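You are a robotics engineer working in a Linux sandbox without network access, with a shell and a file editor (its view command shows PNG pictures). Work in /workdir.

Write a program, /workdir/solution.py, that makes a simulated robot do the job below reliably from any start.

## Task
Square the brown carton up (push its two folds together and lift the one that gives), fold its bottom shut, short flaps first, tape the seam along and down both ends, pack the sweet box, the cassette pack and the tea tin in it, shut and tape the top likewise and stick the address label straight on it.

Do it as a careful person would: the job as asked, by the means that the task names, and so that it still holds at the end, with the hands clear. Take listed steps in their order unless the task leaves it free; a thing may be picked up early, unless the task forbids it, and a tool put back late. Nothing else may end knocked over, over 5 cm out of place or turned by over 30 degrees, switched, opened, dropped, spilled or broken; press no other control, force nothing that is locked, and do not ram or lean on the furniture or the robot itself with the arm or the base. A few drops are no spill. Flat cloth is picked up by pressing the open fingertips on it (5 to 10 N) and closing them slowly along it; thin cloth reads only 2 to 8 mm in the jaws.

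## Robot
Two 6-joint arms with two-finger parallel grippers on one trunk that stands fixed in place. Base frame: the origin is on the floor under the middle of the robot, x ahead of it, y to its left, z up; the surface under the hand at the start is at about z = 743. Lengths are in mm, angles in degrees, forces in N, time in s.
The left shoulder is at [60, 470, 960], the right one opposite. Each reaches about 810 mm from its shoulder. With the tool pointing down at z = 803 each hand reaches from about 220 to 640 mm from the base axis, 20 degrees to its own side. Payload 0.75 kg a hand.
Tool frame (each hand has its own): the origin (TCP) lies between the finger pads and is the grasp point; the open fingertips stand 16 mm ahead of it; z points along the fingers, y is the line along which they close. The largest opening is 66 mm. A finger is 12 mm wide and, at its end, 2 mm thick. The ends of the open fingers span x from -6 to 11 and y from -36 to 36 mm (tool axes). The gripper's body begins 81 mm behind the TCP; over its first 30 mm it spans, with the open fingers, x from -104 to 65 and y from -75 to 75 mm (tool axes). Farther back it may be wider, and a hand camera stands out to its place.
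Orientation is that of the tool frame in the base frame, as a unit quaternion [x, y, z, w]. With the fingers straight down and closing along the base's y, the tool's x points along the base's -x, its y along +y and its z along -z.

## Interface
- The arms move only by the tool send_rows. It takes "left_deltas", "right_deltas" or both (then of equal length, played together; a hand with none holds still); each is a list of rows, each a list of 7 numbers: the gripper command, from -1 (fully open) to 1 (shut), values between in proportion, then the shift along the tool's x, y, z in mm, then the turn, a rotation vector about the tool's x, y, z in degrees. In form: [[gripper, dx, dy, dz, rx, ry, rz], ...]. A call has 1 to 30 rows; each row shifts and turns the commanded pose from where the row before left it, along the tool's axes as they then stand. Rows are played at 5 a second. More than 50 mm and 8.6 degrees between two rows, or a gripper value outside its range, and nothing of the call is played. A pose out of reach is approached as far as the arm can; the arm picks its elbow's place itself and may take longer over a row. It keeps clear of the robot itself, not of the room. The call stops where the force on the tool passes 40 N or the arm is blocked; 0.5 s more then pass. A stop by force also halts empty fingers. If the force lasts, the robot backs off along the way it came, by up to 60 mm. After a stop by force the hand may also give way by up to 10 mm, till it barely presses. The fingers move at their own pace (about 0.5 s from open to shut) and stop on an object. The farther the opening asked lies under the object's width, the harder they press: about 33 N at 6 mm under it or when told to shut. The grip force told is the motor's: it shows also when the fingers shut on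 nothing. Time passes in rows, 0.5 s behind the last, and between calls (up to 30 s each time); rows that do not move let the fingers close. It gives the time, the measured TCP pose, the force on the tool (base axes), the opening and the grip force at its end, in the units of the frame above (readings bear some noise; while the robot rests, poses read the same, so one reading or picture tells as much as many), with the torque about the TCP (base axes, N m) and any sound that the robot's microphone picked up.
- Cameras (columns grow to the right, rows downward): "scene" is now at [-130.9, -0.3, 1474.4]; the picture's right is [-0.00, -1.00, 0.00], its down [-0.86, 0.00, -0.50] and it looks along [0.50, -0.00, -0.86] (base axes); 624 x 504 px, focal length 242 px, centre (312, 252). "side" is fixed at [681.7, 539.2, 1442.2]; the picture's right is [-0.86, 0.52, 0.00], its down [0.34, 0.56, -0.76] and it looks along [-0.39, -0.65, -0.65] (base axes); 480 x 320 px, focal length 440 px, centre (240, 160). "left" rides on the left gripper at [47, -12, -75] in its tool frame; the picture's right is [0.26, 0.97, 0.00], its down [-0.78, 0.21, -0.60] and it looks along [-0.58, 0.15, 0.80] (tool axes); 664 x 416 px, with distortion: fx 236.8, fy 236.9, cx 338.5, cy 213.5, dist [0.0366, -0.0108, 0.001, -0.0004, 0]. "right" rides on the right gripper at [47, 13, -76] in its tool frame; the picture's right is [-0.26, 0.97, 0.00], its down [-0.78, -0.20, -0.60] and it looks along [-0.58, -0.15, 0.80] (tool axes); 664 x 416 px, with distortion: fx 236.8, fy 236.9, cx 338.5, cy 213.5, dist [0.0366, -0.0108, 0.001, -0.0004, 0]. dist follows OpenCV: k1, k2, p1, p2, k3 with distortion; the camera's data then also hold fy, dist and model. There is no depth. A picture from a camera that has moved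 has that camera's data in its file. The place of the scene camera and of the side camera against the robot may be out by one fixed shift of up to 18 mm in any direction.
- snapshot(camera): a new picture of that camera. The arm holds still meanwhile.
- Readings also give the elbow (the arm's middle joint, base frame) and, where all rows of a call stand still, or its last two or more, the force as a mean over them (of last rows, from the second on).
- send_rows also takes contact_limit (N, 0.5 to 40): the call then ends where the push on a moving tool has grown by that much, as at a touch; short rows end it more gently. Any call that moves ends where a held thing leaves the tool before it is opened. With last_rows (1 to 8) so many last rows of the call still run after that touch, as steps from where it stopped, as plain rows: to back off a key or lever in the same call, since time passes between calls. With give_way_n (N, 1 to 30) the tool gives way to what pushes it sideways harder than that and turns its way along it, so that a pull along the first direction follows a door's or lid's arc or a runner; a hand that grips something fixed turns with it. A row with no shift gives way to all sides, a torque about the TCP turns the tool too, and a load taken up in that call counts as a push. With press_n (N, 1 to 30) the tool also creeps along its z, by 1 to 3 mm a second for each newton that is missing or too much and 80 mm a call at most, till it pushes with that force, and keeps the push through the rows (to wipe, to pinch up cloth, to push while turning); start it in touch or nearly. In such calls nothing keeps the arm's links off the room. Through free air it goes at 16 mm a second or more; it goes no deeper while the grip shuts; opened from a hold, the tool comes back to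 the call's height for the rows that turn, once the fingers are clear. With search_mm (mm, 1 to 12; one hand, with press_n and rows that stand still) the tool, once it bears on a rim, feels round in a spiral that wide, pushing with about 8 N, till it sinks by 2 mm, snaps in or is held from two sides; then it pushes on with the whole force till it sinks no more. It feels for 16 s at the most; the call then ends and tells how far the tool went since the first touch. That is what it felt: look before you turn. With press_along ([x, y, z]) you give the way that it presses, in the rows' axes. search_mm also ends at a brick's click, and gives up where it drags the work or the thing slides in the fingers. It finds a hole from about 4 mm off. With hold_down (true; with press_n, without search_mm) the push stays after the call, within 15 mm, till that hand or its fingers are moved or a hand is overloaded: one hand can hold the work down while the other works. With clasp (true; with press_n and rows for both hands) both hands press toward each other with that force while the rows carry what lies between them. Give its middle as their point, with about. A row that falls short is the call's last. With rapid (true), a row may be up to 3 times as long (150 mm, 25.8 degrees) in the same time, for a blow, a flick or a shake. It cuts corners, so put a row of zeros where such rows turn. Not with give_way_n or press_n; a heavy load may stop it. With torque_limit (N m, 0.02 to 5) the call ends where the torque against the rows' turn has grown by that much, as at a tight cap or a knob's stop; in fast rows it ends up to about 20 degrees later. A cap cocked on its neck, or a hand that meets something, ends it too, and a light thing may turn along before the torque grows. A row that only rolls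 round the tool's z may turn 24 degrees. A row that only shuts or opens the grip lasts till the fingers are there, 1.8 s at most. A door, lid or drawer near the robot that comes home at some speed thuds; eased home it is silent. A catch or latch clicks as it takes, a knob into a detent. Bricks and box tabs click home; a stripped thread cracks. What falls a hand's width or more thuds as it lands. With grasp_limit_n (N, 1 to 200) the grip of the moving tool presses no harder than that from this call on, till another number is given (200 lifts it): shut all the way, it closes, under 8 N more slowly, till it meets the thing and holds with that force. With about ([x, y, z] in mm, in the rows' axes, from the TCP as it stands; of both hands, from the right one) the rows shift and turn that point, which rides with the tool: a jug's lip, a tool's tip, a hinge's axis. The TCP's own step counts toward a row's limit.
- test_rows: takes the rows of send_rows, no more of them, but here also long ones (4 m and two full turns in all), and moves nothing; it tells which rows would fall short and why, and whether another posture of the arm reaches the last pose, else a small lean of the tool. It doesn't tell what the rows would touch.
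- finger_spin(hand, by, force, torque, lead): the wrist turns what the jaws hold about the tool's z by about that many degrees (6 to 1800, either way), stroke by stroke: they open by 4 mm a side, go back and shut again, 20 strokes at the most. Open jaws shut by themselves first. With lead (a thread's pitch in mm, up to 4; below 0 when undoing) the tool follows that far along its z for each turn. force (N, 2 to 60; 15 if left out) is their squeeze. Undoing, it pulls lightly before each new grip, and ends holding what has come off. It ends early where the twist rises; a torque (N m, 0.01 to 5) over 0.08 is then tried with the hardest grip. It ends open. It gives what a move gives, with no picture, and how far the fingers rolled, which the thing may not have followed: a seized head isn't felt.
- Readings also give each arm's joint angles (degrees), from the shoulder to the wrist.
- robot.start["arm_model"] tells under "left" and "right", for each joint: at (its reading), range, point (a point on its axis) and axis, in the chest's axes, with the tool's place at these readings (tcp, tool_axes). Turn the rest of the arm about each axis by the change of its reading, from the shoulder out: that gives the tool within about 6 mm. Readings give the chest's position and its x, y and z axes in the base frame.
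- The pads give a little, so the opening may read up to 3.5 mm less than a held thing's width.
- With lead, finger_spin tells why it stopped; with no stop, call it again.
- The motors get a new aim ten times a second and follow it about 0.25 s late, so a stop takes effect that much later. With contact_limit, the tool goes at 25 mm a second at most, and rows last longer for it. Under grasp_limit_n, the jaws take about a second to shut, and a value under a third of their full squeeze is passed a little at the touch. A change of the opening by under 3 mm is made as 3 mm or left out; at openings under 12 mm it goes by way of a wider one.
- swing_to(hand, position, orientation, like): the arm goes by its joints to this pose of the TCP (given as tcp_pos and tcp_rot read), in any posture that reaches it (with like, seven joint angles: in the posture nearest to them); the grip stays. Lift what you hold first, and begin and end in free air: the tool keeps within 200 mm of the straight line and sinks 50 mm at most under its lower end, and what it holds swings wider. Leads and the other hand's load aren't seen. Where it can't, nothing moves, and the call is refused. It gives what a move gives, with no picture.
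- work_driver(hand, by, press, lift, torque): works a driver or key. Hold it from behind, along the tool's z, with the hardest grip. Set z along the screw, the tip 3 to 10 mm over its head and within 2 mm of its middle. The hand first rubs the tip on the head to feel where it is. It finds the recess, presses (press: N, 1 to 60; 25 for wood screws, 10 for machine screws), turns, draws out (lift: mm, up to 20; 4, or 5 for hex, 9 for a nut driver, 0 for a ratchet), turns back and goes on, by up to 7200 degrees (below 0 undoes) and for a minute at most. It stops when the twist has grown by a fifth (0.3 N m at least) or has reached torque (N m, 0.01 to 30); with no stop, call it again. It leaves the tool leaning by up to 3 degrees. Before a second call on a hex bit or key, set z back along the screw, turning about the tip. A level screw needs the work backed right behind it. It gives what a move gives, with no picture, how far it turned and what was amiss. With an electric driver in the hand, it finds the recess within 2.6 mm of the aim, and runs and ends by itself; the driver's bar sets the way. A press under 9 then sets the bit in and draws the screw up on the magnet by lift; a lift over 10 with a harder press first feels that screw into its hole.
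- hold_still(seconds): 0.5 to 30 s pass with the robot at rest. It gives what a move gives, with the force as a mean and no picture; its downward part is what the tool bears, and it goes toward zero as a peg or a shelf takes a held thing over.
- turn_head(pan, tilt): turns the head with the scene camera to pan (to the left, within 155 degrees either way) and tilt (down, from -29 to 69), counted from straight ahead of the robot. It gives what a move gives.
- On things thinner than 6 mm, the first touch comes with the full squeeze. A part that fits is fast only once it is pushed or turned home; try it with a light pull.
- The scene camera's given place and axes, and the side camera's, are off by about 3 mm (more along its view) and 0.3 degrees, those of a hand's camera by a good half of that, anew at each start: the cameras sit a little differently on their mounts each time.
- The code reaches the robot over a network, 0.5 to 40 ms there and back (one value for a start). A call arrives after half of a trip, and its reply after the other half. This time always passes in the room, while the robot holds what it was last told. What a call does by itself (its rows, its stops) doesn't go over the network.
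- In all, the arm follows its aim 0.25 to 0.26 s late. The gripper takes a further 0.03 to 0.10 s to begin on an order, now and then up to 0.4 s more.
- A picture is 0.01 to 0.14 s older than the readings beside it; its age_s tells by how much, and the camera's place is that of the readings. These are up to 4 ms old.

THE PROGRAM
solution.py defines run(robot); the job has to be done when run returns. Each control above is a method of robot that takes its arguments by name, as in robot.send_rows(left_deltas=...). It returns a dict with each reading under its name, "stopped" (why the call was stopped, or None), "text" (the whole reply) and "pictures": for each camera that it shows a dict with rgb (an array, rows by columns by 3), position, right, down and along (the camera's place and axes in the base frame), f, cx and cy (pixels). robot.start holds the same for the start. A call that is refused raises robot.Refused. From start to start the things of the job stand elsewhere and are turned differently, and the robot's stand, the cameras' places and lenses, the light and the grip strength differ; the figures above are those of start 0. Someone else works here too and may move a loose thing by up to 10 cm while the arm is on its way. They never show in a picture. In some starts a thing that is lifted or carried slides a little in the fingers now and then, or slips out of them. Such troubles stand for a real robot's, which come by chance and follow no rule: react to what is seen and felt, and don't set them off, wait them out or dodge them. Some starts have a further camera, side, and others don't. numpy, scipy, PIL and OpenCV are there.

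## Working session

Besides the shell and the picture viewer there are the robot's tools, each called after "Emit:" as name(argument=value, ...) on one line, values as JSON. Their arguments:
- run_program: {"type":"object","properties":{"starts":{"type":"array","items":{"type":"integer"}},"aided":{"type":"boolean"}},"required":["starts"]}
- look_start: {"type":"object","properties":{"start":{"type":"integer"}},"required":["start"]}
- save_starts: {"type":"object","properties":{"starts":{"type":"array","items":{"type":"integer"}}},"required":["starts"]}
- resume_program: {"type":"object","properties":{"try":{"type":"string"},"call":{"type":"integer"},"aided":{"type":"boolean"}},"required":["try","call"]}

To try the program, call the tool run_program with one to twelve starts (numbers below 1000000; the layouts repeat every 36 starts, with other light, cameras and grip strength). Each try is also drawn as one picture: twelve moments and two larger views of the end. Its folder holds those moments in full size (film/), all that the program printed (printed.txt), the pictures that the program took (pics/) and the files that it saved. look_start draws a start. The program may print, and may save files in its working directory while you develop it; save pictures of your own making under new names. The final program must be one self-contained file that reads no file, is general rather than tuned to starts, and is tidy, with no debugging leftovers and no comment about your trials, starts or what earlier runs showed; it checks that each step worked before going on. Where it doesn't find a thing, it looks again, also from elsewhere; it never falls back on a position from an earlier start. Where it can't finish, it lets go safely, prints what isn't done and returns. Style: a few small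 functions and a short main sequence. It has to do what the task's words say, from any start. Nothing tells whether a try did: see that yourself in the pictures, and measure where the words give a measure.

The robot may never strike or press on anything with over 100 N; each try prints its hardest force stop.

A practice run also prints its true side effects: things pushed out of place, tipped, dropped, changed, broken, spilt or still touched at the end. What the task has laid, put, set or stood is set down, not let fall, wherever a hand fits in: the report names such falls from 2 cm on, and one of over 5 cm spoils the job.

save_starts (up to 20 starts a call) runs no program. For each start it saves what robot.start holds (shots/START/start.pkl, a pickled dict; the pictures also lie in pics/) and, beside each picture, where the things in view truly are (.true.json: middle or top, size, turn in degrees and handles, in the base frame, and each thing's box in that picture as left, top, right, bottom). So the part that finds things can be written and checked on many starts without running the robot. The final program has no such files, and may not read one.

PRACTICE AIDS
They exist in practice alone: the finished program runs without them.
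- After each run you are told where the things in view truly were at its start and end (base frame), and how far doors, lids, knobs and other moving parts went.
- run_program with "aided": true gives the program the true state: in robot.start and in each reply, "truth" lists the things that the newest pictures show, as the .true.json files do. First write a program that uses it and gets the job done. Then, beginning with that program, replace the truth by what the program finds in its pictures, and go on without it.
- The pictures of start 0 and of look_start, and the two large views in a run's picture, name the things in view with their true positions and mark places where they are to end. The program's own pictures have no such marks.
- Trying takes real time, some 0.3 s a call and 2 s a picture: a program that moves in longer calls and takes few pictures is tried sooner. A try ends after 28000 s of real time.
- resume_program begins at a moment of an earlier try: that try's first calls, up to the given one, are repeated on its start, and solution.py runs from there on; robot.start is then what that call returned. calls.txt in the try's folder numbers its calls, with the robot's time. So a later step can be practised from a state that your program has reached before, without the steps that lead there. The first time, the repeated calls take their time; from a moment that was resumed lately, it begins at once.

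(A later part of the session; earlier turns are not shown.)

```bash
cd /workdir && cat src/p1_math.py src/p2_shapes.py src/p3_vision.py
```

```text
"""Make up a flat carton, pack it, tape it and label it with a two-armed robot (mm, degrees, N)."""
import contextlib
import functools
import itertools
import re
from collections import namedtuple

import cv2
import numpy as np
from scipy.spatial.transform import Rotation

# ---------------------------------------------------------------- geometry

X, Y, UP = np.eye(3)
ZERO = np.zeros(3)
CORNERS = np.array(list(itertools.product((-1.0, 1.0), repeat=3)))


class Failed(Exception):
    """A step did not work."""


class Refused(Failed):
    """The robot did not take a call."""


class Flawed(Failed):
    """A step is not done well, but the job can go on."""


class Lost(Failed):
    """A thing is not where it should be."""

    def __init__(self, name):
        super().__init__(f"the {name} is not where it should be")
        self.name = name


def first(entry):
    return entry[0]


def best_of(entries, enough=10, patience=2):
    """The entry with the best rating. The longer the search lasts, the lower a rating is enough to end it."""
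    best = None
    for i, entry in enumerate(entries):
        best = max(best or entry, entry, key=first)
        if best[0] > max(enough - i / patience, enough / 2):
            break
    return best


def norm(v):
    return np.sqrt(np.einsum("...i,...i", v, v))


def unit(v):
    return np.asarray(v, float) / norm(v)


def sin(angle):
    return np.sin(np.radians(angle))


def cos(angle):
    return np.cos(np.radians(angle))


def acos(value):
    return np.degrees(np.arccos(np.clip(value, -1, 1)))


def heading(v):
    return np.degrees(np.arctan2(v[1], v[0]))


def wrap(angle, period=360):
    return (angle + period / 2) % period - period / 2


def rot(vector):
    """The rotation matrix of a rotation vector, or those of a list of them."""
    vector = np.radians(np.asarray(vector, float))
    return cv2.Rodrigues(vector)[0] if vector.ndim == 1 else Rotation.from_rotvec(vector).as_matrix()


def rotvec(R):
    return np.degrees(Rotation.from_matrix(R[:3, :3]).as_rotvec())


def pose(p=ZERO, R=np.eye(3)):
    T = np.zeros(max(np.shape(p)[:-1], R.shape[:-2]) + (4, 4))
    T[..., :3, :3], T[..., :3, 3], T[..., 3, 3] = R, p, 1
    return T


def turn(vector, about=ZERO):
    """The turn by a rotation vector about a point."""
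    R = rot(vector)
    return pose(about - R @ about, R)


def inv(T):
    return np.linalg.inv(T)


def apply(T, points):
    points = np.asarray(points, float)
    return points @ T[..., :3, :3].swapaxes(-1, -2) + (T[..., :3, 3] if points.ndim == 1 else T[..., None, :3, 3])


def axes(z, x):
    """The orientation with this z axis whose x axis is nearest to the given one."""
    z = unit(z)
    y = unit(np.cross(z, x))
    return np.column_stack([np.cross(y, z), y, z])


def between(A, B, shares):
    return pose(A[:3, 3] + np.outer(shares, (B - A)[:3, 3]), A[:3, :3] @ rot(np.outer(shares, rotvec(inv(A) @ B))))


def steps(A, B, length, angle):
    """How many steps of this length and angle lead from one pose to the other."""
    turned = acos((np.sum(A[:3, :3] * B[:3, :3]) - 1) / 2)
    return int(max(norm((A - B)[:3, 3]) / length, turned / angle)) + 1


def shares(count):
    return np.arange(1, count + 1) / count


# ---------------------------------------------------------------- the arms' build

SIDE = {"left": 1, "right": -1}
OTHER = {"left": "right", "right": "left"}
SHOULDER = {hand: np.array([60, 470.0 * side, 960]) for hand, side in SIDE.items()}
UPPER_ARM, FOREARM, HAND, ELBOW_BEND = 305.94, 300.0, 199.8, 11.31
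TOOL_AXES = axes(X, -UP)
LOWEST, HIGHEST = np.array([[-100, -95, 28, -166, -99, -166], [120, 65, 168, 166, 120, 166]])


def links(hand, q):
    """The poses of the upper arm, the forearm, the wrist and the tool, for a posture or a list of them."""
    q = (np.asarray(q) * [-SIDE[hand], 1, 1, -SIDE[hand], 1, -SIDE[hand]]).T[..., None]
    waist = rot(UP * q[0])
    upper = pose(SHOULDER[hand], waist @ rot(Y * (q[1] + ELBOW_BEND - 90)))
    fore = pose(apply(upper, X * UPPER_ARM), waist @ rot(Y * (q[1] + q[2] - 90)) @ rot(X * q[3]))
    wrist = fore @ pose(X * FOREARM, rot(Y * q[4]))
    return upper, fore, wrist, wrist @ pose(X * HAND, rot(X * q[5]) @ TOOL_AXES)


def forward(hand, q):
    return links(hand, q)[3]


def inverse(hand, poses, bend=1):
    """The postures along a list of poses, with the wrist bent down (1) or up (-1)."""
    wrist = poses[:, :3, 3] - HAND * poses[:, :3, 2] - SHOULDER[hand]
    d, waist = np.minimum(norm(wrist), UPPER_ARM + FOREARM), heading(wrist.T)
    lift = acos(wrist[:, 2] / norm(wrist)) - acos((UPPER_ARM**2 + d * d - FOREARM**2) / (2 * UPPER_ARM * d))
    elbow = 180 - acos((UPPER_ARM**2 + FOREARM**2 - d * d) / (2 * UPPER_ARM * FOREARM))
    fore = rot(np.outer(waist, UP)) @ rot(np.outer(lift + elbow - 90, Y))
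    M = np.moveaxis(fore.swapaxes(1, 2) @ poses[:, :3, :3] @ TOOL_AXES.T, 0, 2)
    roll, spin = (np.unwrap(heading(bend * np.array(v)), period=360) for v in ((-M[2, 0], M[1, 0]), (M[0, 2], M[0, 1])))
    short = (norm(wrist) - d) / 2
    q = [waist, lift - ELBOW_BEND, elbow + ELBOW_BEND - short, roll, bend * acos(M[0, 0]), spin]
    return np.column_stack(q) * [-SIDE[hand], 1, 1, -SIDE[hand], 1, -SIDE[hand]]


def shifted(hand, start, shift):
    """The posture that shifts the tool. It turns a little where the joints would have to go far to keep it from turning."""
    q, goal = np.array(start, float), pose(shift) @ forward(hand, start)
    for _ in range(6):
        T = forward(hand, q + np.eye(7, 6, -1))
        now, *nudged = np.hstack([T[:, :3, 3] - goal[:3, 3], 80 * (T - goal)[:, :3, :3].reshape(7, 9)])
        J = np.array(nudged) - now
        q = np.clip(q - np.linalg.solve(J @ J.T + 0.2 * np.eye(6), J @ now + 0.2 * (q - start)), LOWEST, HIGHEST)
    return q


def joint_torques(hand, q, force, point):
    """The torques (N m) with which a point of the tool pushes with this force."""
    upper, fore, wrist, tool = links(hand, q)
    mirror = -SIDE[hand]
    ways = [mirror * UP, upper[:3, 1], upper[:3, 1], mirror * fore[:3, 0], wrist[:3, 1], mirror * wrist[:3, 0]]
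    levers = apply(tool, point) - np.array([upper, upper, fore, wrist, wrist, wrist])[:, :3, 3]
    return np.cross(ways, levers) @ force / 1000


# ---------------------------------------------------------------- shapes

# A block's pose, its half sizes, the lines that show on it, and its colour where that helps to find it.
Part = namedtuple("Part", "T half edges colour")
EDGE_ENDS = [(i, j) for i in range(8) for j in range(i) if bin(i ^ j).count("1") == 1]
PURPLE, BLUE, GREEN, RED = (95, 48, 80), (45, 78, 130), (65, 105, 58), (175, 58, 48)
BROWN, BLACK, WHITE = (165, 120, 78), (52, 50, 48), (205, 188, 168)


def block(T, low, high, colour=None):
    low, high = np.array(low, float), np.array(high, float)
    half = np.abs(high - low) / 2
    return Part(T @ pose((low + high) / 2), half, (CORNERS * half)[EDGE_ENDS], colour)


def drum(T, centre, radius, low, high, colour=None, rims=(1,)):
    angles, half = np.linspace(0, 360, 17 if radius > 20 else 11), (high - low) / 2
    ring = np.column_stack([cos(angles), sin(angles), 0 * angles]) * radius / cos(0.42 * angles[1])
    edges = np.concatenate([np.stack([ring[:-1], ring[1:]], 1) + UP * rim * half for rim in rims])
    return Part(T @ pose([*centre, low + half]), np.array([0.8 * radius, 0.8 * radius, half]), edges, colour)


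def balls(radius, *points):
    return np.array([[*point, radius] for point in points], float)


GRIPPER = [((-38, -75, -111), (38, 75, -72)), ((-104, -28, -125), (-38, 28, -75)), ((38, -28, -105), (65, 28, -68))]
LINK_BALLS = [balls(55, (200, 0, 20), (300, 0, 20)), balls(42, *np.outer(range(60, 301, 60), X)),
              balls(38, X * 40, X * 70),
              np.vstack([balls(21, *itertools.product((-19, 19), (-56, -19, 19, 56), [-91])),
                         balls(28, (-80, 0, -100), (-55, 0, -100)), balls(18, (48, 0, -86)),
                         *[balls(0, *itertools.product(*zip(*box))) for box in GRIPPER]])]
BODY_BALLS = sum(map(len, LINK_BALLS))
PLATE_TOP = 833
PLATE = block(pose(), (-310, -605, 770), (176, 605, PLATE_TOP))
TRUNK = [PLATE, block(pose(), (-250, -45, 830), (-160, 45, 1400)), block(pose(), (-250, -70, 1380), (-80, 70, 1550)),
         *[block(pose(place), (-70, -70, -130), (70, 70, 20)) for place in SHOULDER.values()]]
FINGER_EDGES = np.array([[(8.9, 35.7, 13), (14.6, 47.5, -15)], [(-0.8, 32.5, 13), (-19.5, 37.6, -40)]])     # as a hand's camera sees them


def finger_points(width, side):
    """The corners of a finger in the tool frame."""
    sections = [(16, -6, 7, 2.5), (-38, -12, 22, 25), (-66, -14, 22, 26)]
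    return np.array([[x, side * (width / 2 + y), z] for z, a, b, t in sections for x in (a, b) for y in (0, t)])


def arm_balls(hand, q, width, held):
    """The middles and radii of balls that fill an arm and what it holds, for a list of postures."""
    fingers = [balls(r, (2, side * (width / 2 + y), z)) for side in (1, -1)
               for y, z, r in ((1, 12, 4), (6, -10, 9), (12, -35, 15), (13, -58, 17))]
    sets = [*LINK_BALLS[:3], np.vstack([LINK_BALLS[3], *fingers, held])]
    return np.concatenate([apply(T, s[:, :3]) for T, s in zip(links(hand, q), sets)], 1), np.vstack(sets)[:, 3]


def arm_parts(hand, q):
    upper, fore, wrist, tool = links(hand, q)
    return [block(upper, (-30, -45, -40), (335, 45, 85)), block(fore, (-30, -42, -42), (325, 42, 42)),
            block(wrist, (0, -35, -35), (90, 35, 35)), *[block(tool, *box) for box in GRIPPER]]


def distance(points, parts):
    """How far each point is from the nearest of the parts; below 0 inside of one."""
    flat = points.reshape(-1, 3).T.copy()
    nearest = np.full(flat.shape[1], 999.0)
    for part in parts:
        out = np.abs(part.T[:3, :3].T @ (flat - part.T[:3, 3:])) - part.half[:, None]
        nearest = np.minimum(nearest, norm(np.maximum(out, 0).T) + np.minimum(out.max(0), 0))
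    return nearest.reshape(points.shape[:-1])


CARD = 3.5                          # the carton's board
LENGTH, WIDTH, FLAP = 220, 150, 75.5
END, FLANK, LID = LENGTH / 2 + CARD, WIDTH / 2 + CARD, 54.7     # from its middle to its outer faces
LONG, SHORT = [0, 2], [1, 3]        # the flaps, counted round the carton
NEAR, FAR = LONG
STAND = 53.5 + FLAP                 # and to the ends of its unfolded flaps


def carton_walls(T, square):
    """Each wall's frame (x along it, y into the carton, z to the upper flaps), half length and half height."""
    corner = T @ pose((-LENGTH / 2 - WIDTH / 2 * cos(square), -WIDTH / 2 * sin(square), 0))
    for length, height, bend in [(LENGTH, 53, square), (WIDTH, 49, 180 - square)] * 2:
        yield corner @ pose((length / 2, -CARD / 2, 0)), length / 2, height
        corner = corner @ pose(X * length, rot(UP * bend))


def carton_flap(wall, length, height, angle, way=1):
    hinge, half = wall @ pose(UP * way * height, rot(-X * way * angle)), length - (1 if length > WIDTH / 2 else 4)
    return block(hinge, (-half, -CARD / 2, 0), (half, CARD / 2, way * FLAP), BROWN)


def carton_parts(T, square, upper, lower):
    """The walls and flaps. upper and lower are the angles of the flaps at either end, or None where that end is taped."""
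    ends = {1: upper, -1: lower}
    parts = [block(T, (-END + 3, -FLANK, way * 47), (END - 3, FLANK, way * LID), BROWN) for way in ends if ends[way] is None]
    parts = [part._replace(edges=part.edges[part.edges[..., 2].min(1) > 0]) for part in parts]
    for i, (wall, length, height) in enumerate(carton_walls(T, square)):
        parts.append(block(wall, (-length, -CARD / 2, -height), (length, CARD / 2, height), BROWN))
        parts += [carton_flap(wall, length, height, ends[way][i], way) for way in ends if ends[way] is not None]
    return parts


GOODS = {"sweet box": (150, 44, 36), "cassette pack": (110, 36, 70), "tea tin": (54, 54, 70)}
ROLLER = np.array([141.0, -51, 29])      # on the tape gun
GUN_BALLS = np.vstack([balls(32, (60, 10, 29), (8, 10, 29), (34, 36, 29), (34, -16, 29)), balls(18, (-140, -17, 29)),
                       balls(29, (128, -40, 29), (90, -30, 29))])
HINGE = np.array([LENGTH + CARD, WIDTH + CARD]) / 2      # how far the short and the long flaps' hinges are from the middle
# How things may come to lie after a fall, by how far they are rolled about their length and pitched.
TOPPLED = {name: {(90, 0): pose((0, GOODS[name][2] / 2, GOODS[name][1] / 2), rot(X * 90))} for name in ("cassette pack", "tea tin")}
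TOPPLED["tape gun"] = {(roll, pitch): pose(UP * height, rot(Y * pitch) @ rot(X * roll)) @ pose(UP * -28)
                       for roll, pitch, height in ((90, -7, 45.5), (180, 2, 27), (-90, -22, 49), (-90, 49, 86))}


def gun_parts(T, fallen):
    """The handle, the roll and the roller, with the roll's hub or, after a fall, the side plate."""
    rims = (1, -1) if fallen else (1,)
    side = block(T @ turn(UP * -5), (-41, -37, 0), (70, 21, 2)) if fallen else drum(T, (35, 8.5), 38.5, 52, 52.5, RED)
    return [block(T, (-153, -27.3, 14), (-25.5, -8, 42), RED), side, drum(T, (35, 8.5), 54, 3, 52.5, rims=rims), drum(T, ROLLER[:2], 12, 3, 53, rims=rims)]


OFFERED = pose((0, -38.4, 75))      # the label on its feeder
SHAPES = {
    "sweet box": lambda T: [block(T, (-75, -22, 0), (75, 22, 36), PURPLE)],
    "cassette pack": lambda T: [block(T, (-55, -18, 0), (55, 18, 70), BLUE)],
    "tea tin": lambda T: [drum(T, (0, 0), 27, 0, 70, GREEN, (1, -1))],
    "label": lambda T: [block(T, (-30, -45, 0.2), (30, 45, 0.3), WHITE)],
    "feeder": lambda T: [block(T, (-59.3, -49.5, 0), (59.3, 58, 73.3), BLACK), *SHAPES["label"](T @ OFFERED)],
    "leaflet": lambda T: [block(T @ pose(Y * -92, rot(X * 61.3)), (-211, 0, -0.5), (211, 302, 0), WHITE)],
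}
# ---------------------------------------------------------------- matching shapes to pictures


class View:
    """A picture, with the arms' readings at that moment."""

    def __init__(self, camera, picture, joints, widths):
        self.camera, self.picture, self.joints, self.widths = camera, picture, joints, widths
        self.rgb = np.ascontiguousarray(picture["rgb"], np.uint8)
        self.told = pose(picture["position"], axes(picture["along"], picture["right"]))
        self.mask = None

    def place(self, state):
        """Where the camera truly is."""
        error = state[self.camera + " camera"]
        if self.camera == "scene":
            return pose(self.told[:3, 3] + error[:3], rot(error[3:]) @ self.told[:3, :3])
        hand, q = self.camera, self.joints[self.camera]
        return forward(hand, q + state[hand]) @ inv(forward(hand, q)) @ self.told @ pose(error[:3], rot(error[3:]))

    def pixels(self, points):
        """The pixels of points given in the camera's axes."""
        c, z = self.picture, np.maximum(points[..., 2], 1.0)
        x, y = points[..., 0] / z, points[..., 1] / z
        if c.get("dist") is not None:
            r = np.minimum(x * x + y * y, 3.0)
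            bulge = 1 + c["dist"][0] * r + c["dist"][1] * r * r
            x, y = x * bulge + c["dist"][3] * r, y * bulge + c["dist"][2] * r
        return np.clip(np.stack([c["cx"] + c["f"] * x, c["cy"] + c.get("fy", c["f"]) * y], -1) - 0.5, -9000, 9000)

    def project(self, state, points):
        return self.pixels(apply(inv(self.place(state)), points))

    @functools.lru_cache(36)
    def blurred(self, sigma):
        return cv2.GaussianBlur(np.sqrt(self.rgb.astype(np.float32) + 10) / 6, (0, 0), sigma)

    def clear(self, state):
        """The mask of the pixels that no arm hides."""
        if self.mask is not None:
            return self.mask
        mask = np.zeros(self.rgb.shape[:2], np.uint8)
        mask[2:-2, 2:-2] = 1
        for hand in SIDE:
            q = self.joints[hand] + state[hand]
            hulls = [apply(forward(hand, q), finger_points(self.widths[hand], side)) for side in (1, -1)]
            if hand != self.camera:
                hulls += [apply(part.T, CORNERS * part.half) for part in arm_parts(hand, q)]
            for hull in hulls:
                hull = apply(inv(self.place(state)), hull)
                if hull[:, 2].min() > 5:
                    cv2.fillConvexPoly(mask, cv2.convexHull(self.pixels(hull).astype(np.int32)), 0)
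        self.mask = cv2.erode(mask, np.ones((3, 3) if self.camera == "scene" else (15, 15), np.uint8))
        return self.mask


def sample(image, uv):
    flat = uv.reshape(-1, 2).astype(np.float32)
    grid = np.resize(flat, (len(flat) // 1000 + 1, 1000, 2))
    values = cv2.remap(image, grid, None, cv2.INTER_LINEAR, borderMode=cv2.BORDER_REPLICATE)
    return values.reshape(-1, *image.shape[2:])[:len(flat)].reshape(uv.shape[:-1] + image.shape[2:])


def hidden(eye, points, parts):
    """Which of the points lie behind one of the parts."""
    rays = np.ascontiguousarray((points.reshape(-1, 3) - eye).T, np.float32)
    result, lengths = np.zeros(rays.shape[1], bool), norm(rays.T)
    for part in (part for part in parts if part.half.min() > 0.3):
        way, R, half = (np.float32(v) for v in (part.T[:3, 3] - eye, part.T[:3, :3].T, part.half - 0.3))
        near = np.flatnonzero(way @ rays > lengths * np.sqrt(way @ way - half @ half)) if norm(way) > norm(half) + 1 else slice(None)
        slope = 1 / (R @ rays[:, near] + 1e-9)
        middle, reach = (R @ way)[:, None] * slope, half[:, None] * np.abs(slope)
        enter, leave = (middle - reach).max(0), (middle + reach).min(0)
        result[near] |= (enter < leave) & (enter > 0) & (enter < 1)
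    return result.reshape(points.shape[:-1])


def seen_strokes(view, state, parts, others=(), pixels=10, masked=True):
    """Short pieces of the parts' edges that are in sight: the part of each, and its ends on that part."""
    eye, edges = view.place(state)[:3, 3], np.concatenate([part.edges / part.half for part in parts])
    owners = np.repeat(range(len(parts)), [len(part.edges) for part in parts])
    world = stroke_ends(parts, owners, edges)
    away, length = norm(world.mean(1) - eye), norm(world[:, 1] - world[:, 0])
    size = np.maximum(np.minimum(12, away / 15), pixels * away / view.picture["f"])
    counts = np.maximum(np.round(length / size), 1).astype(int) * (length > 6)
    edge = np.repeat(range(len(edges)), counts)
    cuts = np.add.outer(np.arange(len(edge)) - (np.cumsum(counts) - counts)[edge], (0, 1)) / counts[edge, None]
    owners, ends = owners[edge], edges[edge, :1] + cuts[..., None] * np.diff(edges, axis=1)[edge]
    world = stroke_ends(parts, owners, ends)
    local = apply(inv(view.place(state)), world)
    uv = view.pixels(local)
    keep = (local[..., 2].min(1) > 15) & (norm(uv[:, 1] - uv[:, 0]) > 2) & ~hidden(eye, world.mean(1), [*parts, *others])
    if masked:
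        keep &= sample(view.clear(state), uv).all(1)
    return owners[keep], ends[keep]


def stroke_ends(parts, owners, ends):
    T = np.array([part.T * (*part.half, 1) for part in parts])[owners]
    return np.einsum("nij,nkj->nki", T[:, :3, :3], ends) + T[:, None, :3, 3]


def across(uv, count=5):
    """Points along strokes given by their ends, and the strokes' normals."""
    way = uv[..., 1, :] - uv[..., 0, :]
    points = uv[..., 0, :] + np.multiply.outer(np.linspace(0.1, 0.9, count), way)
    return points, way[..., ::-1] * (1, -1) / (norm(way)[..., None] + 1e-6)


def edge_score(view, uv, sigma):
    """For each stroke, how clearly (0 to 1) the picture has an edge along it."""
    points, normal = across(uv, 3)
    reach, image = normal * (0.5 + sigma), view.blurred(sigma)
    steps = sample(image, points + reach) - sample(image, points - reach)
    mean = steps.mean(0)
    strength = np.maximum(norm(mean) - 0.8 * norm(steps - mean).mean(0), 0)
    return strength / (strength + 0.08)


def likeness(view, uv, colour):
    """How like the colour (0 to 1) these pixels are, in any light."""
    ratio = 2 * np.log(sample(view.blurred(0.7), uv) * 6 / np.sqrt(np.add(colour, 10)))
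    light = ratio.mean(-1, keepdims=True)
    return np.exp(-((ratio - light) ** 2).sum(-1) / 0.09 - light[..., 0] ** 2 / 0.6)


def find_edges(view, uv, reach):
    """For each stroke the nearest clear edge: a point on it, its normal and a weight."""
    points, normal = across(uv, 7)
    offsets = np.arange(-reach - 1.5, reach + 1.6, 0.5)
    profile = sample(view.blurred(0.7), points[:, :, None] + offsets[:, None] * normal[:, None]).mean(0)
    slope, offsets = norm(profile[:, 2:] ** 2 - profile[:, :-2] ** 2), offsets[2:-2]
    slope /= 2 * profile.mean((1, 2))[:, None]
    before, peak, after = slope[:, :-2], slope[:, 1:-1], slope[:, 2:]
    merit = ((peak >= before) & (peak > after)) * peak / (peak + 0.06) * np.exp(-0.7 * (offsets / reach) ** 2)
    pick = np.arange(len(uv)), merit.argmax(1)
    fine = 0.25 * (after[pick] - before[pick]) / (np.abs(2 * peak[pick] - before[pick] - after[pick]) + 1e-6)
    weight = np.clip((peak[pick] - 0.015) / 0.04, 0, 1) * (merit[pick] > 0)
    return uv.mean(1) + normal * (offsets[pick[1]] + np.clip(fine, -1, 1))[:, None], normal, weight


def fit_edges(views, state, shape, priors, others=(), reaches=(4, 3, 2, 1.5)):
    """Adjust the entries of state named in priors (mean, spread) till shape() lies on the pictures' edges.

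    Gives, for each view, the share of the strokes that met an edge."""
    slots = [(name, i) for name, (_, spread) in priors.items() for i in np.flatnonzero(spread)]
    mean, spread = (np.array([priors[name][k][i] for name, i in slots], float) for k in (0, 1))
    for reach in reaches:
        parts = shape()
        strokes = [seen_strokes(view, state, parts, others) for view in views]
        found = [find_edges(view, view.project(state, stroke_ends(parts, *s)), reach)
                 for view, s in zip(views, strokes)]

        def misses():
            now = shape()
            return np.concatenate([((view.project(state, stroke_ends(now, *s)).mean(1) - f[0]) * f[1]).sum(1)
                                   for view, s, f in zip(views, strokes, found)])

        miss, weight, columns = misses(), np.concatenate([f[2] for f in found]), []
        for name, i in slots:
            state[name][i] += 0.02
            columns.append((misses() - miss) / 0.02)
            state[name][i] -= 0.02
        J, step = np.array(columns).T, np.zeros(len(slots))
        pull = (np.array([state[name][i] for name, i in slots]) - mean) / spread**2
        for scale in np.geomspace(reach, 0.25 * reach, 6):
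            w = weight / (1 + ((miss + J @ step) / scale) ** 2) ** 2
            step = -np.linalg.solve(J.T @ (J * w[:, None]) + np.diag(spread**-2.0), J.T @ (w * miss) + pull)
        for (name, i), change in zip(slots, step):
            state[name][i] += change
    met = np.split(weight * (np.abs(miss + J @ step) < 1), np.cumsum([len(f[2]) for f in found])[:-1])
    return np.array([m.sum() / (len(m) + 3) for m in met])


def match(view, state, parts, others, shifts, blur):
    """How well (0 to 1) the parts match the picture by edges and colour when they are moved by each of the shifts."""
    def mean_in_sight(values, points):
        seen = ~hidden(view.place(state)[:3, 3], points, others) * sample(view.clear(state), view.project(state, points))
        return (values * seen).sum(1) / (seen.sum(1) + 0.1 * seen.shape[1] + 0.1)

    inside = 0.75 * CORNERS if len(parts) > 1 else np.vstack([CORNERS * (share, 0.75, 0.75) for share in (0.2, 0.5, 0.75, 0.9)])
    spots = [(apply(part.T, inside * part.half) + shifts[:, None], part.colour) for part in parts if part.colour]
    colours = mean_in_sight(np.hstack([likeness(view, view.project(state, points), colour) for points, colour in spots]),
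                            np.hstack([points for points, _ in spots]))
    likely, edges = colours >= 0.75 * colours.max(), np.zeros(len(shifts))
    ends = stroke_ends(parts, *seen_strokes(view, state, parts, (), 9 * blur, masked=False))
    if len(ends):
        ends = ends[::len(ends) // 120 + 1] + shifts[likely, None, None]
        edges[likely] = mean_in_sight(edge_score(view, view.project(state, ends), blur), ends.mean(2))
    return edges * np.sqrt(colours)


def search(score, start, spread, count=300, rounds=6):
    """The best of clouds of trial values that close in on the highest score."""
    random = np.random.default_rng(0)
    mean, cover, best = np.array(start, float), np.diag(np.square(spread, dtype=float)), np.array(start, float)
    for _ in range(rounds):
        trials = np.vstack([best, random.multivariate_normal(mean, cover, count)])
        elite = trials[np.argsort(-score(trials))[:max(8, count // 15)]]
        cover = 0.5 * (elite - mean).T @ (elite - mean) / len(elite) + 0.5 * np.atleast_2d(np.cov(elite.T))
        best, mean = elite[0], elite.mean(0)
    return best
```

```bash
cd /workdir && cat src/p5_cell.py
```

```text
# ---------------------------------------------------------------- what is known of the work

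PARK = np.array([-10, -35, 125, 0, 70, 0.0])
SURVEY = np.array([[0, -5, 105, 0, 80, 0], [0, -15, 115, 40, 80, -60], [5, 0, 135, 75, 65, 40], [25, 15, 90, 45, 70, 90],
                   [50, 30, 70, 0, 65, -100], [70, 0, 110, -20, 40, -10], [75, -10, 138, -70, 45, 60],
                   [10, -15, 140, -100, -45, -90.0]])
# Where the things are looked for: the middle of a region, its half sizes, and their turns.
ANYWHERE = (480, -200), (300, 660)
REGIONS = {"sweet box": (*ANYWHERE, range(0, 180, 10)), "cassette pack": (*ANYWHERE, range(0, 180, 10)), "tea tin": (*ANYWHERE, [0]),
           "tape gun": (*ANYWHERE, range(-180, 180, 8)), "feeder": (*ANYWHERE, range(-180, 1, 12)),
           "carton": ((450, -130), (220, 320), range(-135, -40, 3)), "leaflet": ((740, -250), (170, 350), range(-125, -55, 3)),
           "table": ((580, -230), (140, 330), range(-116, -64, 2))}
THINGS = [name for name in REGIONS if name != "table"]
STANCES = [(True, False), (False, False), (True, True), (False, True)]      # by quarter turns: the carton lies, it is flipped
UNSEEN = [block(pose((520, 0, 750), rot(Y * 36)), (0, -900, 0), (200, 300, 335)), block(pose(), (0, -2000, 0), (2000, 2000, 830))]


def grid(x, y, step):
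    """Level shifts of up to so much either way."""
    return np.array([(*place, 0) for place in itertools.product(*(np.arange(-(r // step), r // step + 1) * step for r in (x, y)))], float)


class Cell:
    """The table and the things on it. Their state is x, y, turn and height; that of the arms and cameras is their error."""

    def __init__(self, robot):
        self.robot = robot
        self.errors = {name: np.zeros(6) for name in ("left", "right", "left camera", "right camera", "scene camera")}
        self.state = {name: np.zeros(6) for name in self.errors}
        self.state.update(table=np.array([550, -200, -90, 741.0]), square=np.array([2.0]), flaps=np.zeros(4), slip=np.zeros(6))
        self.lying, self.flipped, self.taped, self.toppled, self.wood, self.views = True, False, False, {}, None, []
        self.arms = Arms(robot, self.state, self.obstacles)

    def spot(self, place):
        x, y, turned, height = (*place, 0)[:4]
        return pose((x, y, height + self.state["table"][3]), rot(UP * turned))

    def place(self, T):
        return np.array([*T[:2, 3], heading(T[:3, 0]), T[2, 3] - self.state["table"][3]])

    def frame(self, name):
        for arm in self.arms.arm.values():
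            if arm.load.name == name:
                return arm.tool @ pose(self.state["slip"][:3], rot(self.state["slip"][3:])) @ inv(arm.load.grip)
        T, square = self.spot(self.state[name]), self.state["square"][0]
        if name != "carton":
            return T @ TOPPLED[name][self.toppled[name]] if self.toppled.get(name) else T
        if self.lying:
            return T @ pose((WIDTH / 2 * cos(square), 0, WIDTH / 2 * sin(square) + CARD), rot(X * 90))
        return T @ pose(UP * (LID if self.flipped else STAND))

    def parts(self, name):
        if name == "plate":
            return [PLATE]
        if name == "table":
            return [block(self.spot(self.state[name][:3]), (-584, -346, -25), (584, 346, 0), self.wood)]
        if name == "carton":
            return carton_parts(self.frame(name), self.state["square"][0], None if self.taped else self.state["flaps"],
                                None if self.flipped else np.zeros(4))
        return gun_parts(self.frame(name), self.toppled.get(name)) if name == "tape gun" else SHAPES[name](self.frame(name))

    def obstacles(self, *but):
        if self.wood is None:
            return TRUNK + UNSEEN
        table, but = self.spot(self.state["table"][:3]), [*but, *[self.arms[hand].load.name for hand in SIDE]]
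        walls = [block(table, (-900, 360, 0), (900, 900, 900)), block(table, (610, -346, 0), (900, 900, 900))]
        return TRUNK + walls + [part for name in REGIONS if name in self.state and name not in but for part in self.parts(name)]

    def snap(self, camera):
        picture = self.robot.snapshot(camera=camera)["pictures"][camera]
        return View(camera, picture, *({hand: getattr(self.arms[hand], key) for hand in SIDE} for key in ("joints", "opening")))

    def fit(self, views, names, spreads, reaches=(4, 3, 2, 1.5)):
        priors = {name: (self.errors.get(name, self.state[name]), spread) for name, spread in spreads.items()}
        return fit_edges(views, self.state, lambda: [part for name in names for part in self.parts(name)],
                         priors, self.obstacles("table", *names), reaches)

    def score(self, views, name, shifts=ZERO[None], coarse=1):
        """How well a thing matches the pictures when it is moved by each of the shifts."""
        parts, others = self.parts(name), self.obstacles("table", name) if name in THINGS else [PLATE]
        blurs = [0.7 * coarse ** (1 if view.camera == "scene" else 3) for view in views]
        return norm(np.column_stack([match(view, self.state, parts, others, shifts, blur) for view, blur in zip(views, blurs)]))

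    def scan(self, views, name, middle, size, turns, ground=()):
        """The places in a region where a thing matches the pictures best. Of many pictures, the first one makes the short list."""
        state, found, region = self.state, [], grid(*size, 12)
        taken = np.array([ZERO, *[apply(self.frame(other), UP * 5) for other in THINGS if other in state and other != name]])
        height = state[name][3] if name in state else 0
        if ground:
            region = region[distance(apply(self.spot((*middle, 0, height)), region), ground) < 8]
        for turned in turns:
            state[name] = np.array([*middle, turned, height], float)
            shifts = region[distance(taken - region[:, None], self.parts(name)).min(1) > 4]
            rough = self.score(views if len(views) < 10 else views[:1], name, shifts, 2)
            short = np.argsort(-rough)[:40]
            shifts = (shifts[short, None] + 3 * CORNERS[::2] * (1, 1, 0)).reshape(-1, 3)
            scores = np.repeat(rough[short], 4) + self.score(views, name, shifts, 1.15)
            found.append((-scores.max(), state[name] + [*shifts[scores.argmax()], 0]))
        return [place for _, place in sorted(found, key=first)[:4]]

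    def fit_best(self, views, name, guesses, spreads, reaches=(4, 3, 2, 1.5), doubt=0):
        """Fit a thing from some guesses of the first entry of spreads, and keep the best fit. One far from the first guess is doubted."""
        before, key, fitted = {key: self.state[key] for key in spreads}, next(iter(spreads)), []
        for guess in guesses:
            self.state.update({key: np.array(value, float) for key, value in {**before, key: guess}.items()})
            self.fit(views, [name], spreads, reaches)
            trust = 1 - doubt * min(norm(self.state[key] - guesses[0]) / 60, 1)
            fitted.append((trust * self.score(views, name)[0], {key: self.state[key] for key in spreads}))
        score, best = max(fitted, key=first)
        self.state.update(best)
        return score

    def find(self, views, name, *region):
        """Search a region for a thing."""
        return self.fit_best(views, name, self.scan(views, name, *region), {name: (20, 20, 8, 0)})

    def track(self, views, name):
        """Search round the place where a thing is expected. The arms' errors may give a little, to be right just there."""
        expected, turns = self.state[name], np.array([0] if name == "tea tin" else [-14, -7, 0, 7, 14])
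        spreads = {name: (12, 12, 5 * turns.any(), 0), **{view.camera: [0.15] * 6 for view in views if view.camera in SIDE}}
        if name == "carton" and self.state["square"][0] > 3 and not self.taped:
            spreads.update(square=[0 if self.flipped else 4], flaps=[0 if self.lying else 6, 0] * 2)
        guesses = self.scan(views, name, expected[:2], (132, 132), expected[2] + turns)
        return self.fit_best(views, name, [expected, *guesses[:3]], spreads, (8, 5, 3, 2), 0.15)

    def track_opened(self, views):
        """Track the lying carton, which may have sprung back by any angle."""
        before = dict(self.state)

        def fitted(angle):
            self.state.update(before, square=np.array([angle], float))
            return self.track(views, "carton"), dict(self.state)

        score, best = best_of(map(fitted, (89, 75, 60, 47, 35, 23, 11)), 0.55, 100)
        self.state.update(best)
        return score

    def track_flaps(self, views, before):
        """Each flap is where it is expected, halfway there or where it was before."""
        for flap in np.flatnonzero(np.abs(self.state["flaps"] - before) > 25):
            flaps = self.state["flaps"]
            guesses = [flaps + share * (before - flaps) * (np.arange(4) == flap) for share in (0, 0.5, 1)]
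            self.fit_best(views, "carton", guesses, {"flaps": [8] * 4}, (6, 3), 0.04)

    def tucked_angle(self, flap):
        """How far a short flap is folded in. Between the upright long ones it shows so little that only its own edges tell."""
        wall = list(carton_walls(self.frame("carton"), self.state["square"][0]))[flap]
        others = [part for part in self.parts("carton") if not np.allclose(part.T, carton_flap(*wall, self.state["flaps"][flap]).T)]

        def score(view, own):
            ends = stroke_ends(own, *seen_strokes(view, self.state, own, others))
            return len(ends) and edge_score(view, view.project(self.state, ends), 1 if view.camera == "scene" else 2).sum() / (len(ends) + 3)

        return max(range(0, 115, 3), key=lambda angle: (300 - abs(angle - 90)) * sum(score(view, [carton_flap(*wall, angle)]) for view in self.views))

    def find_mount(self, hand, views):
        """Find how a hand's camera sits on it, by where it shows the open fingers."""
        view = View(hand, dict(views[0].picture, rgb=np.mean([view.rgb for view in views], 0)), views[0].joints, views[0].widths)
        view.mask, edges = np.ones(view.rgb.shape[:2], np.uint8), np.vstack([FINGER_EDGES, FINGER_EDGES * (1, -1, 1)])
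        fingers = [Part(forward(hand, view.joints[hand] + self.state[hand]), np.full(3, 0.1), edges, None)]
        ends = apply(inv(view.place(self.state)), stroke_ends(fingers, *seen_strokes(view, self.state, fingers)))

        def score(shifts):
            return edge_score(view, view.pixels(ends - shifts[:, None, None]), 1).mean(1) - (norm(shifts / (1, 1, 2)) / 12) ** 2

        self.state[hand + " camera"][:3] += search(score, ZERO, (1.5, 1.5, 3))
        fit_edges([view], self.state, lambda: fingers, {hand + " camera": (ZERO, (1.2, 1.2, 2.4))}, (), (3, 2))

    def align(self, hand, views):
        """Find roughly by how much an arm's joints are misread."""
        parts = [part for name in THINGS for part in self.parts(name)]
        for blur, spread in ((5, 2.5), (2.5, 1)):
            strokes = [stroke_ends(parts, *seen_strokes(view, self.state, parts, TRUNK, 6 * blur)) for view in views]

            def score(errors):
                total = np.zeros(len(errors))
                for view, ends in zip(views, strokes):
                    places = forward(hand, view.joints[hand] + errors) @ inv(forward(hand, view.joints[hand])) @ view.told
                    uv = view.pixels(apply(inv(places), ends[::len(ends) // 100 + 1].reshape(-1, 3)))
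                    total += edge_score(view, uv.reshape(len(errors), -1, 2, 2), blur).sum(1)
                return total

            self.state[hand] = search(score, self.state[hand], spread * np.array([0.6, 0.5, 0.5, 1, 1, 1]))

    def calibrate(self, views):
        """Find the things. Then fit them, the table's height and the errors of the arms and cameras to all pictures at once."""
        self.wood = tuple(np.median(sample(views[0].rgb, views[0].project(self.state, (520, -200, 740) + grid(150, 400, 20))), 0))
        for name, region in REGIONS.items():
            self.find(views[:1], name, *region)
        places = {name: (20, 20, 5 * (name != "tea tin"), 0) for name in THINGS}
        places.update({"table": (0, 0, 0, 10), "scene camera": [9] * 3 + [0.3] * 3})
        self.fit(views[:1], [*THINGS, "plate"], places, (6, 4, 3, 2))
        for hand in SIDE:
            own = [view for view in views if view.camera == hand]
            self.find_mount(hand, own)
            self.align(hand, own)
            places.update({hand: (1.5, 0.7, 0.7, 3, 3, 3), hand + " camera": [0] * 3 + [0.2] * 3})
        self.fit(views, [*THINGS, "plate"], places, (12, 10, 8, 5, 4))
        for name in THINGS:
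            if name == "carton" or self.score(views, name)[0] < 0.6:
                self.find(views, name, *REGIONS[name])
        self.find(views[:1], "table", *REGIONS["table"])
        met = self.fit(views, [*THINGS, "plate"], places, (5, 3, 2))
        self.errors = {name: self.state[name].copy() for name in self.errors}
        return met.mean()

    def survey(self):
        """Look at the table with the head and, from many sides, with both hands."""
        self.arms.call("turn_head", pan=-10, tilt=52)
        for hand in SIDE:
            self.arms.travel(hand, PARK, 66)
        views = [self.snap("scene")]
        for hand in SIDE:
            for posture in SURVEY:
                self.arms.travel(hand, posture)
                views.append(self.snap(hand))
            self.arms.travel(hand, PARK)
        if self.calibrate(views) < 0.15:
            raise Failed("the things on the table are not made out")

    def locate(self, name, *hands):
        """Look where a thing is now, with the head and these hands. On the dark plate it shows but faintly."""
        self.views, expected = [self.snap(camera) for camera in ("scene", *hands)], self.state[name]
        opened = name == "carton" and self.lying and self.state["square"][0] > 3
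        score = self.track_opened(self.views) if opened else self.track(self.views, name)
        if score < (0.1 if expected[3] > 50 and norm(self.state[name] - expected) < 12 else 0.25):
            self.state[name] = expected
            raise Lost(name)

    def seek(self, views, name):
        """Search the table and the robot's plate for a thing that may have fallen."""
        found, turns = [], range(0, 180, 15) if name in GOODS else self.state[name][2] + np.arange(-48, 49, 6)
        regions = {0: ANYWHERE, PLATE_TOP - self.state["table"][3]: ((30, 0), (140, 380))}
        for toppled, height in itertools.product([None, *TOPPLED.get(name, ())], regions if name in GOODS else [0]):
            self.toppled[name], self.state[name] = toppled, np.array([0, 0, 0, height])
            score = self.find(views, name, *regions[height], range(0, 360, 8) if name == "tape gun" else turns, [PLATE, *self.parts("table")])
            found.append((score * (0.93 if toppled else 1), toppled, self.state[name]))
        score, self.toppled[name], self.state[name] = max(found, key=first)
        if name in GOODS and distance(apply(self.spot(self.state[name]), UP * 5), self.parts("carton")) < 4:
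            self.state[name][3] = 9
        return score

    def rolled(self, stances):
        """Look whether the carton has come to rest in the last of these stances, or has stayed behind in another one."""
        views, before, taped = [self.snap(camera) for camera in ("scene", *SIDE)], dict(self.state), self.taped

        def assume(stance, state):
            (self.lying, self.flipped), self.taped = stance, taped and stance == stances[0]
            self.state.update(state)

        def fitted(stance):
            assume(stance, before)
            return self.track(views, "carton") + 0.09 * (stance == stances[-1]), stance, dict(self.state)

        assume(*max(map(fitted, stances), key=first)[1:])
        return (self.lying, self.flipped) == stances[-1]

    def tape_gaps(self):
        """How far from the seam's middle, along it and on down the ends, the newest pictures show no tape. It is redder than the card."""
        B, way = self.frame("carton"), np.arange(-END - 52, END + 53, 2)
        down, seen = np.maximum(np.abs(way) - END, 0), np.abs(np.abs(way) - END) < 9
        points = np.stack(np.broadcast_arrays(np.clip(way, -END, END), np.c_[[-12, 12, -50, -38, 38, 50]], LID - down), -1)
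        for view in self.views:
            uv, eye = view.project(self.state, apply(B, points)), inv(B) @ view.place(self.state)
            red = np.log(sample(view.blurred(0.7), uv)) @ (2, 0, -2)
            in_sight = sample(view.clear(self.state), uv)[2:].any(0) & ((down == 0) | (np.sign(way) * eye[0, 3] > END))
            seen |= in_sight & (red[:2].min(0) - red[2:].max(0) > 0.2)
        return np.abs(way[~seen])

    def locate_held(self, hand):
        """Look how the load sits in a hand."""
        self.track_held([self.snap(camera) for camera in (hand, "scene")], self.arms[hand])

    def track_held(self, views, arm):
        name, slides, guesses = arm.load.name, grid(21, 21, 3)[:, [0, 2, 1]], [np.zeros(6)]
        for pitch in (-4, 0, 4):
            self.state["slip"][4] = pitch
            scores = self.score(views[:1], name, slides @ arm.tool[:3, :3].T, 1.8) * (1 - norm(slides) / 200)
            guesses.append([*slides[scores.argmax()], 0, pitch, 0])
        self.fit_best(views, name, guesses, {"slip": (3, 1, 3, 1, 1.5, 1), arm.hand: [0.15] * 6}, (12, 8, 5, 3), 0.3)
        arm.load = load_of(name, inv(self.frame(name)) @ arm.tool)
        self.state["slip"] = np.zeros(6)
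```

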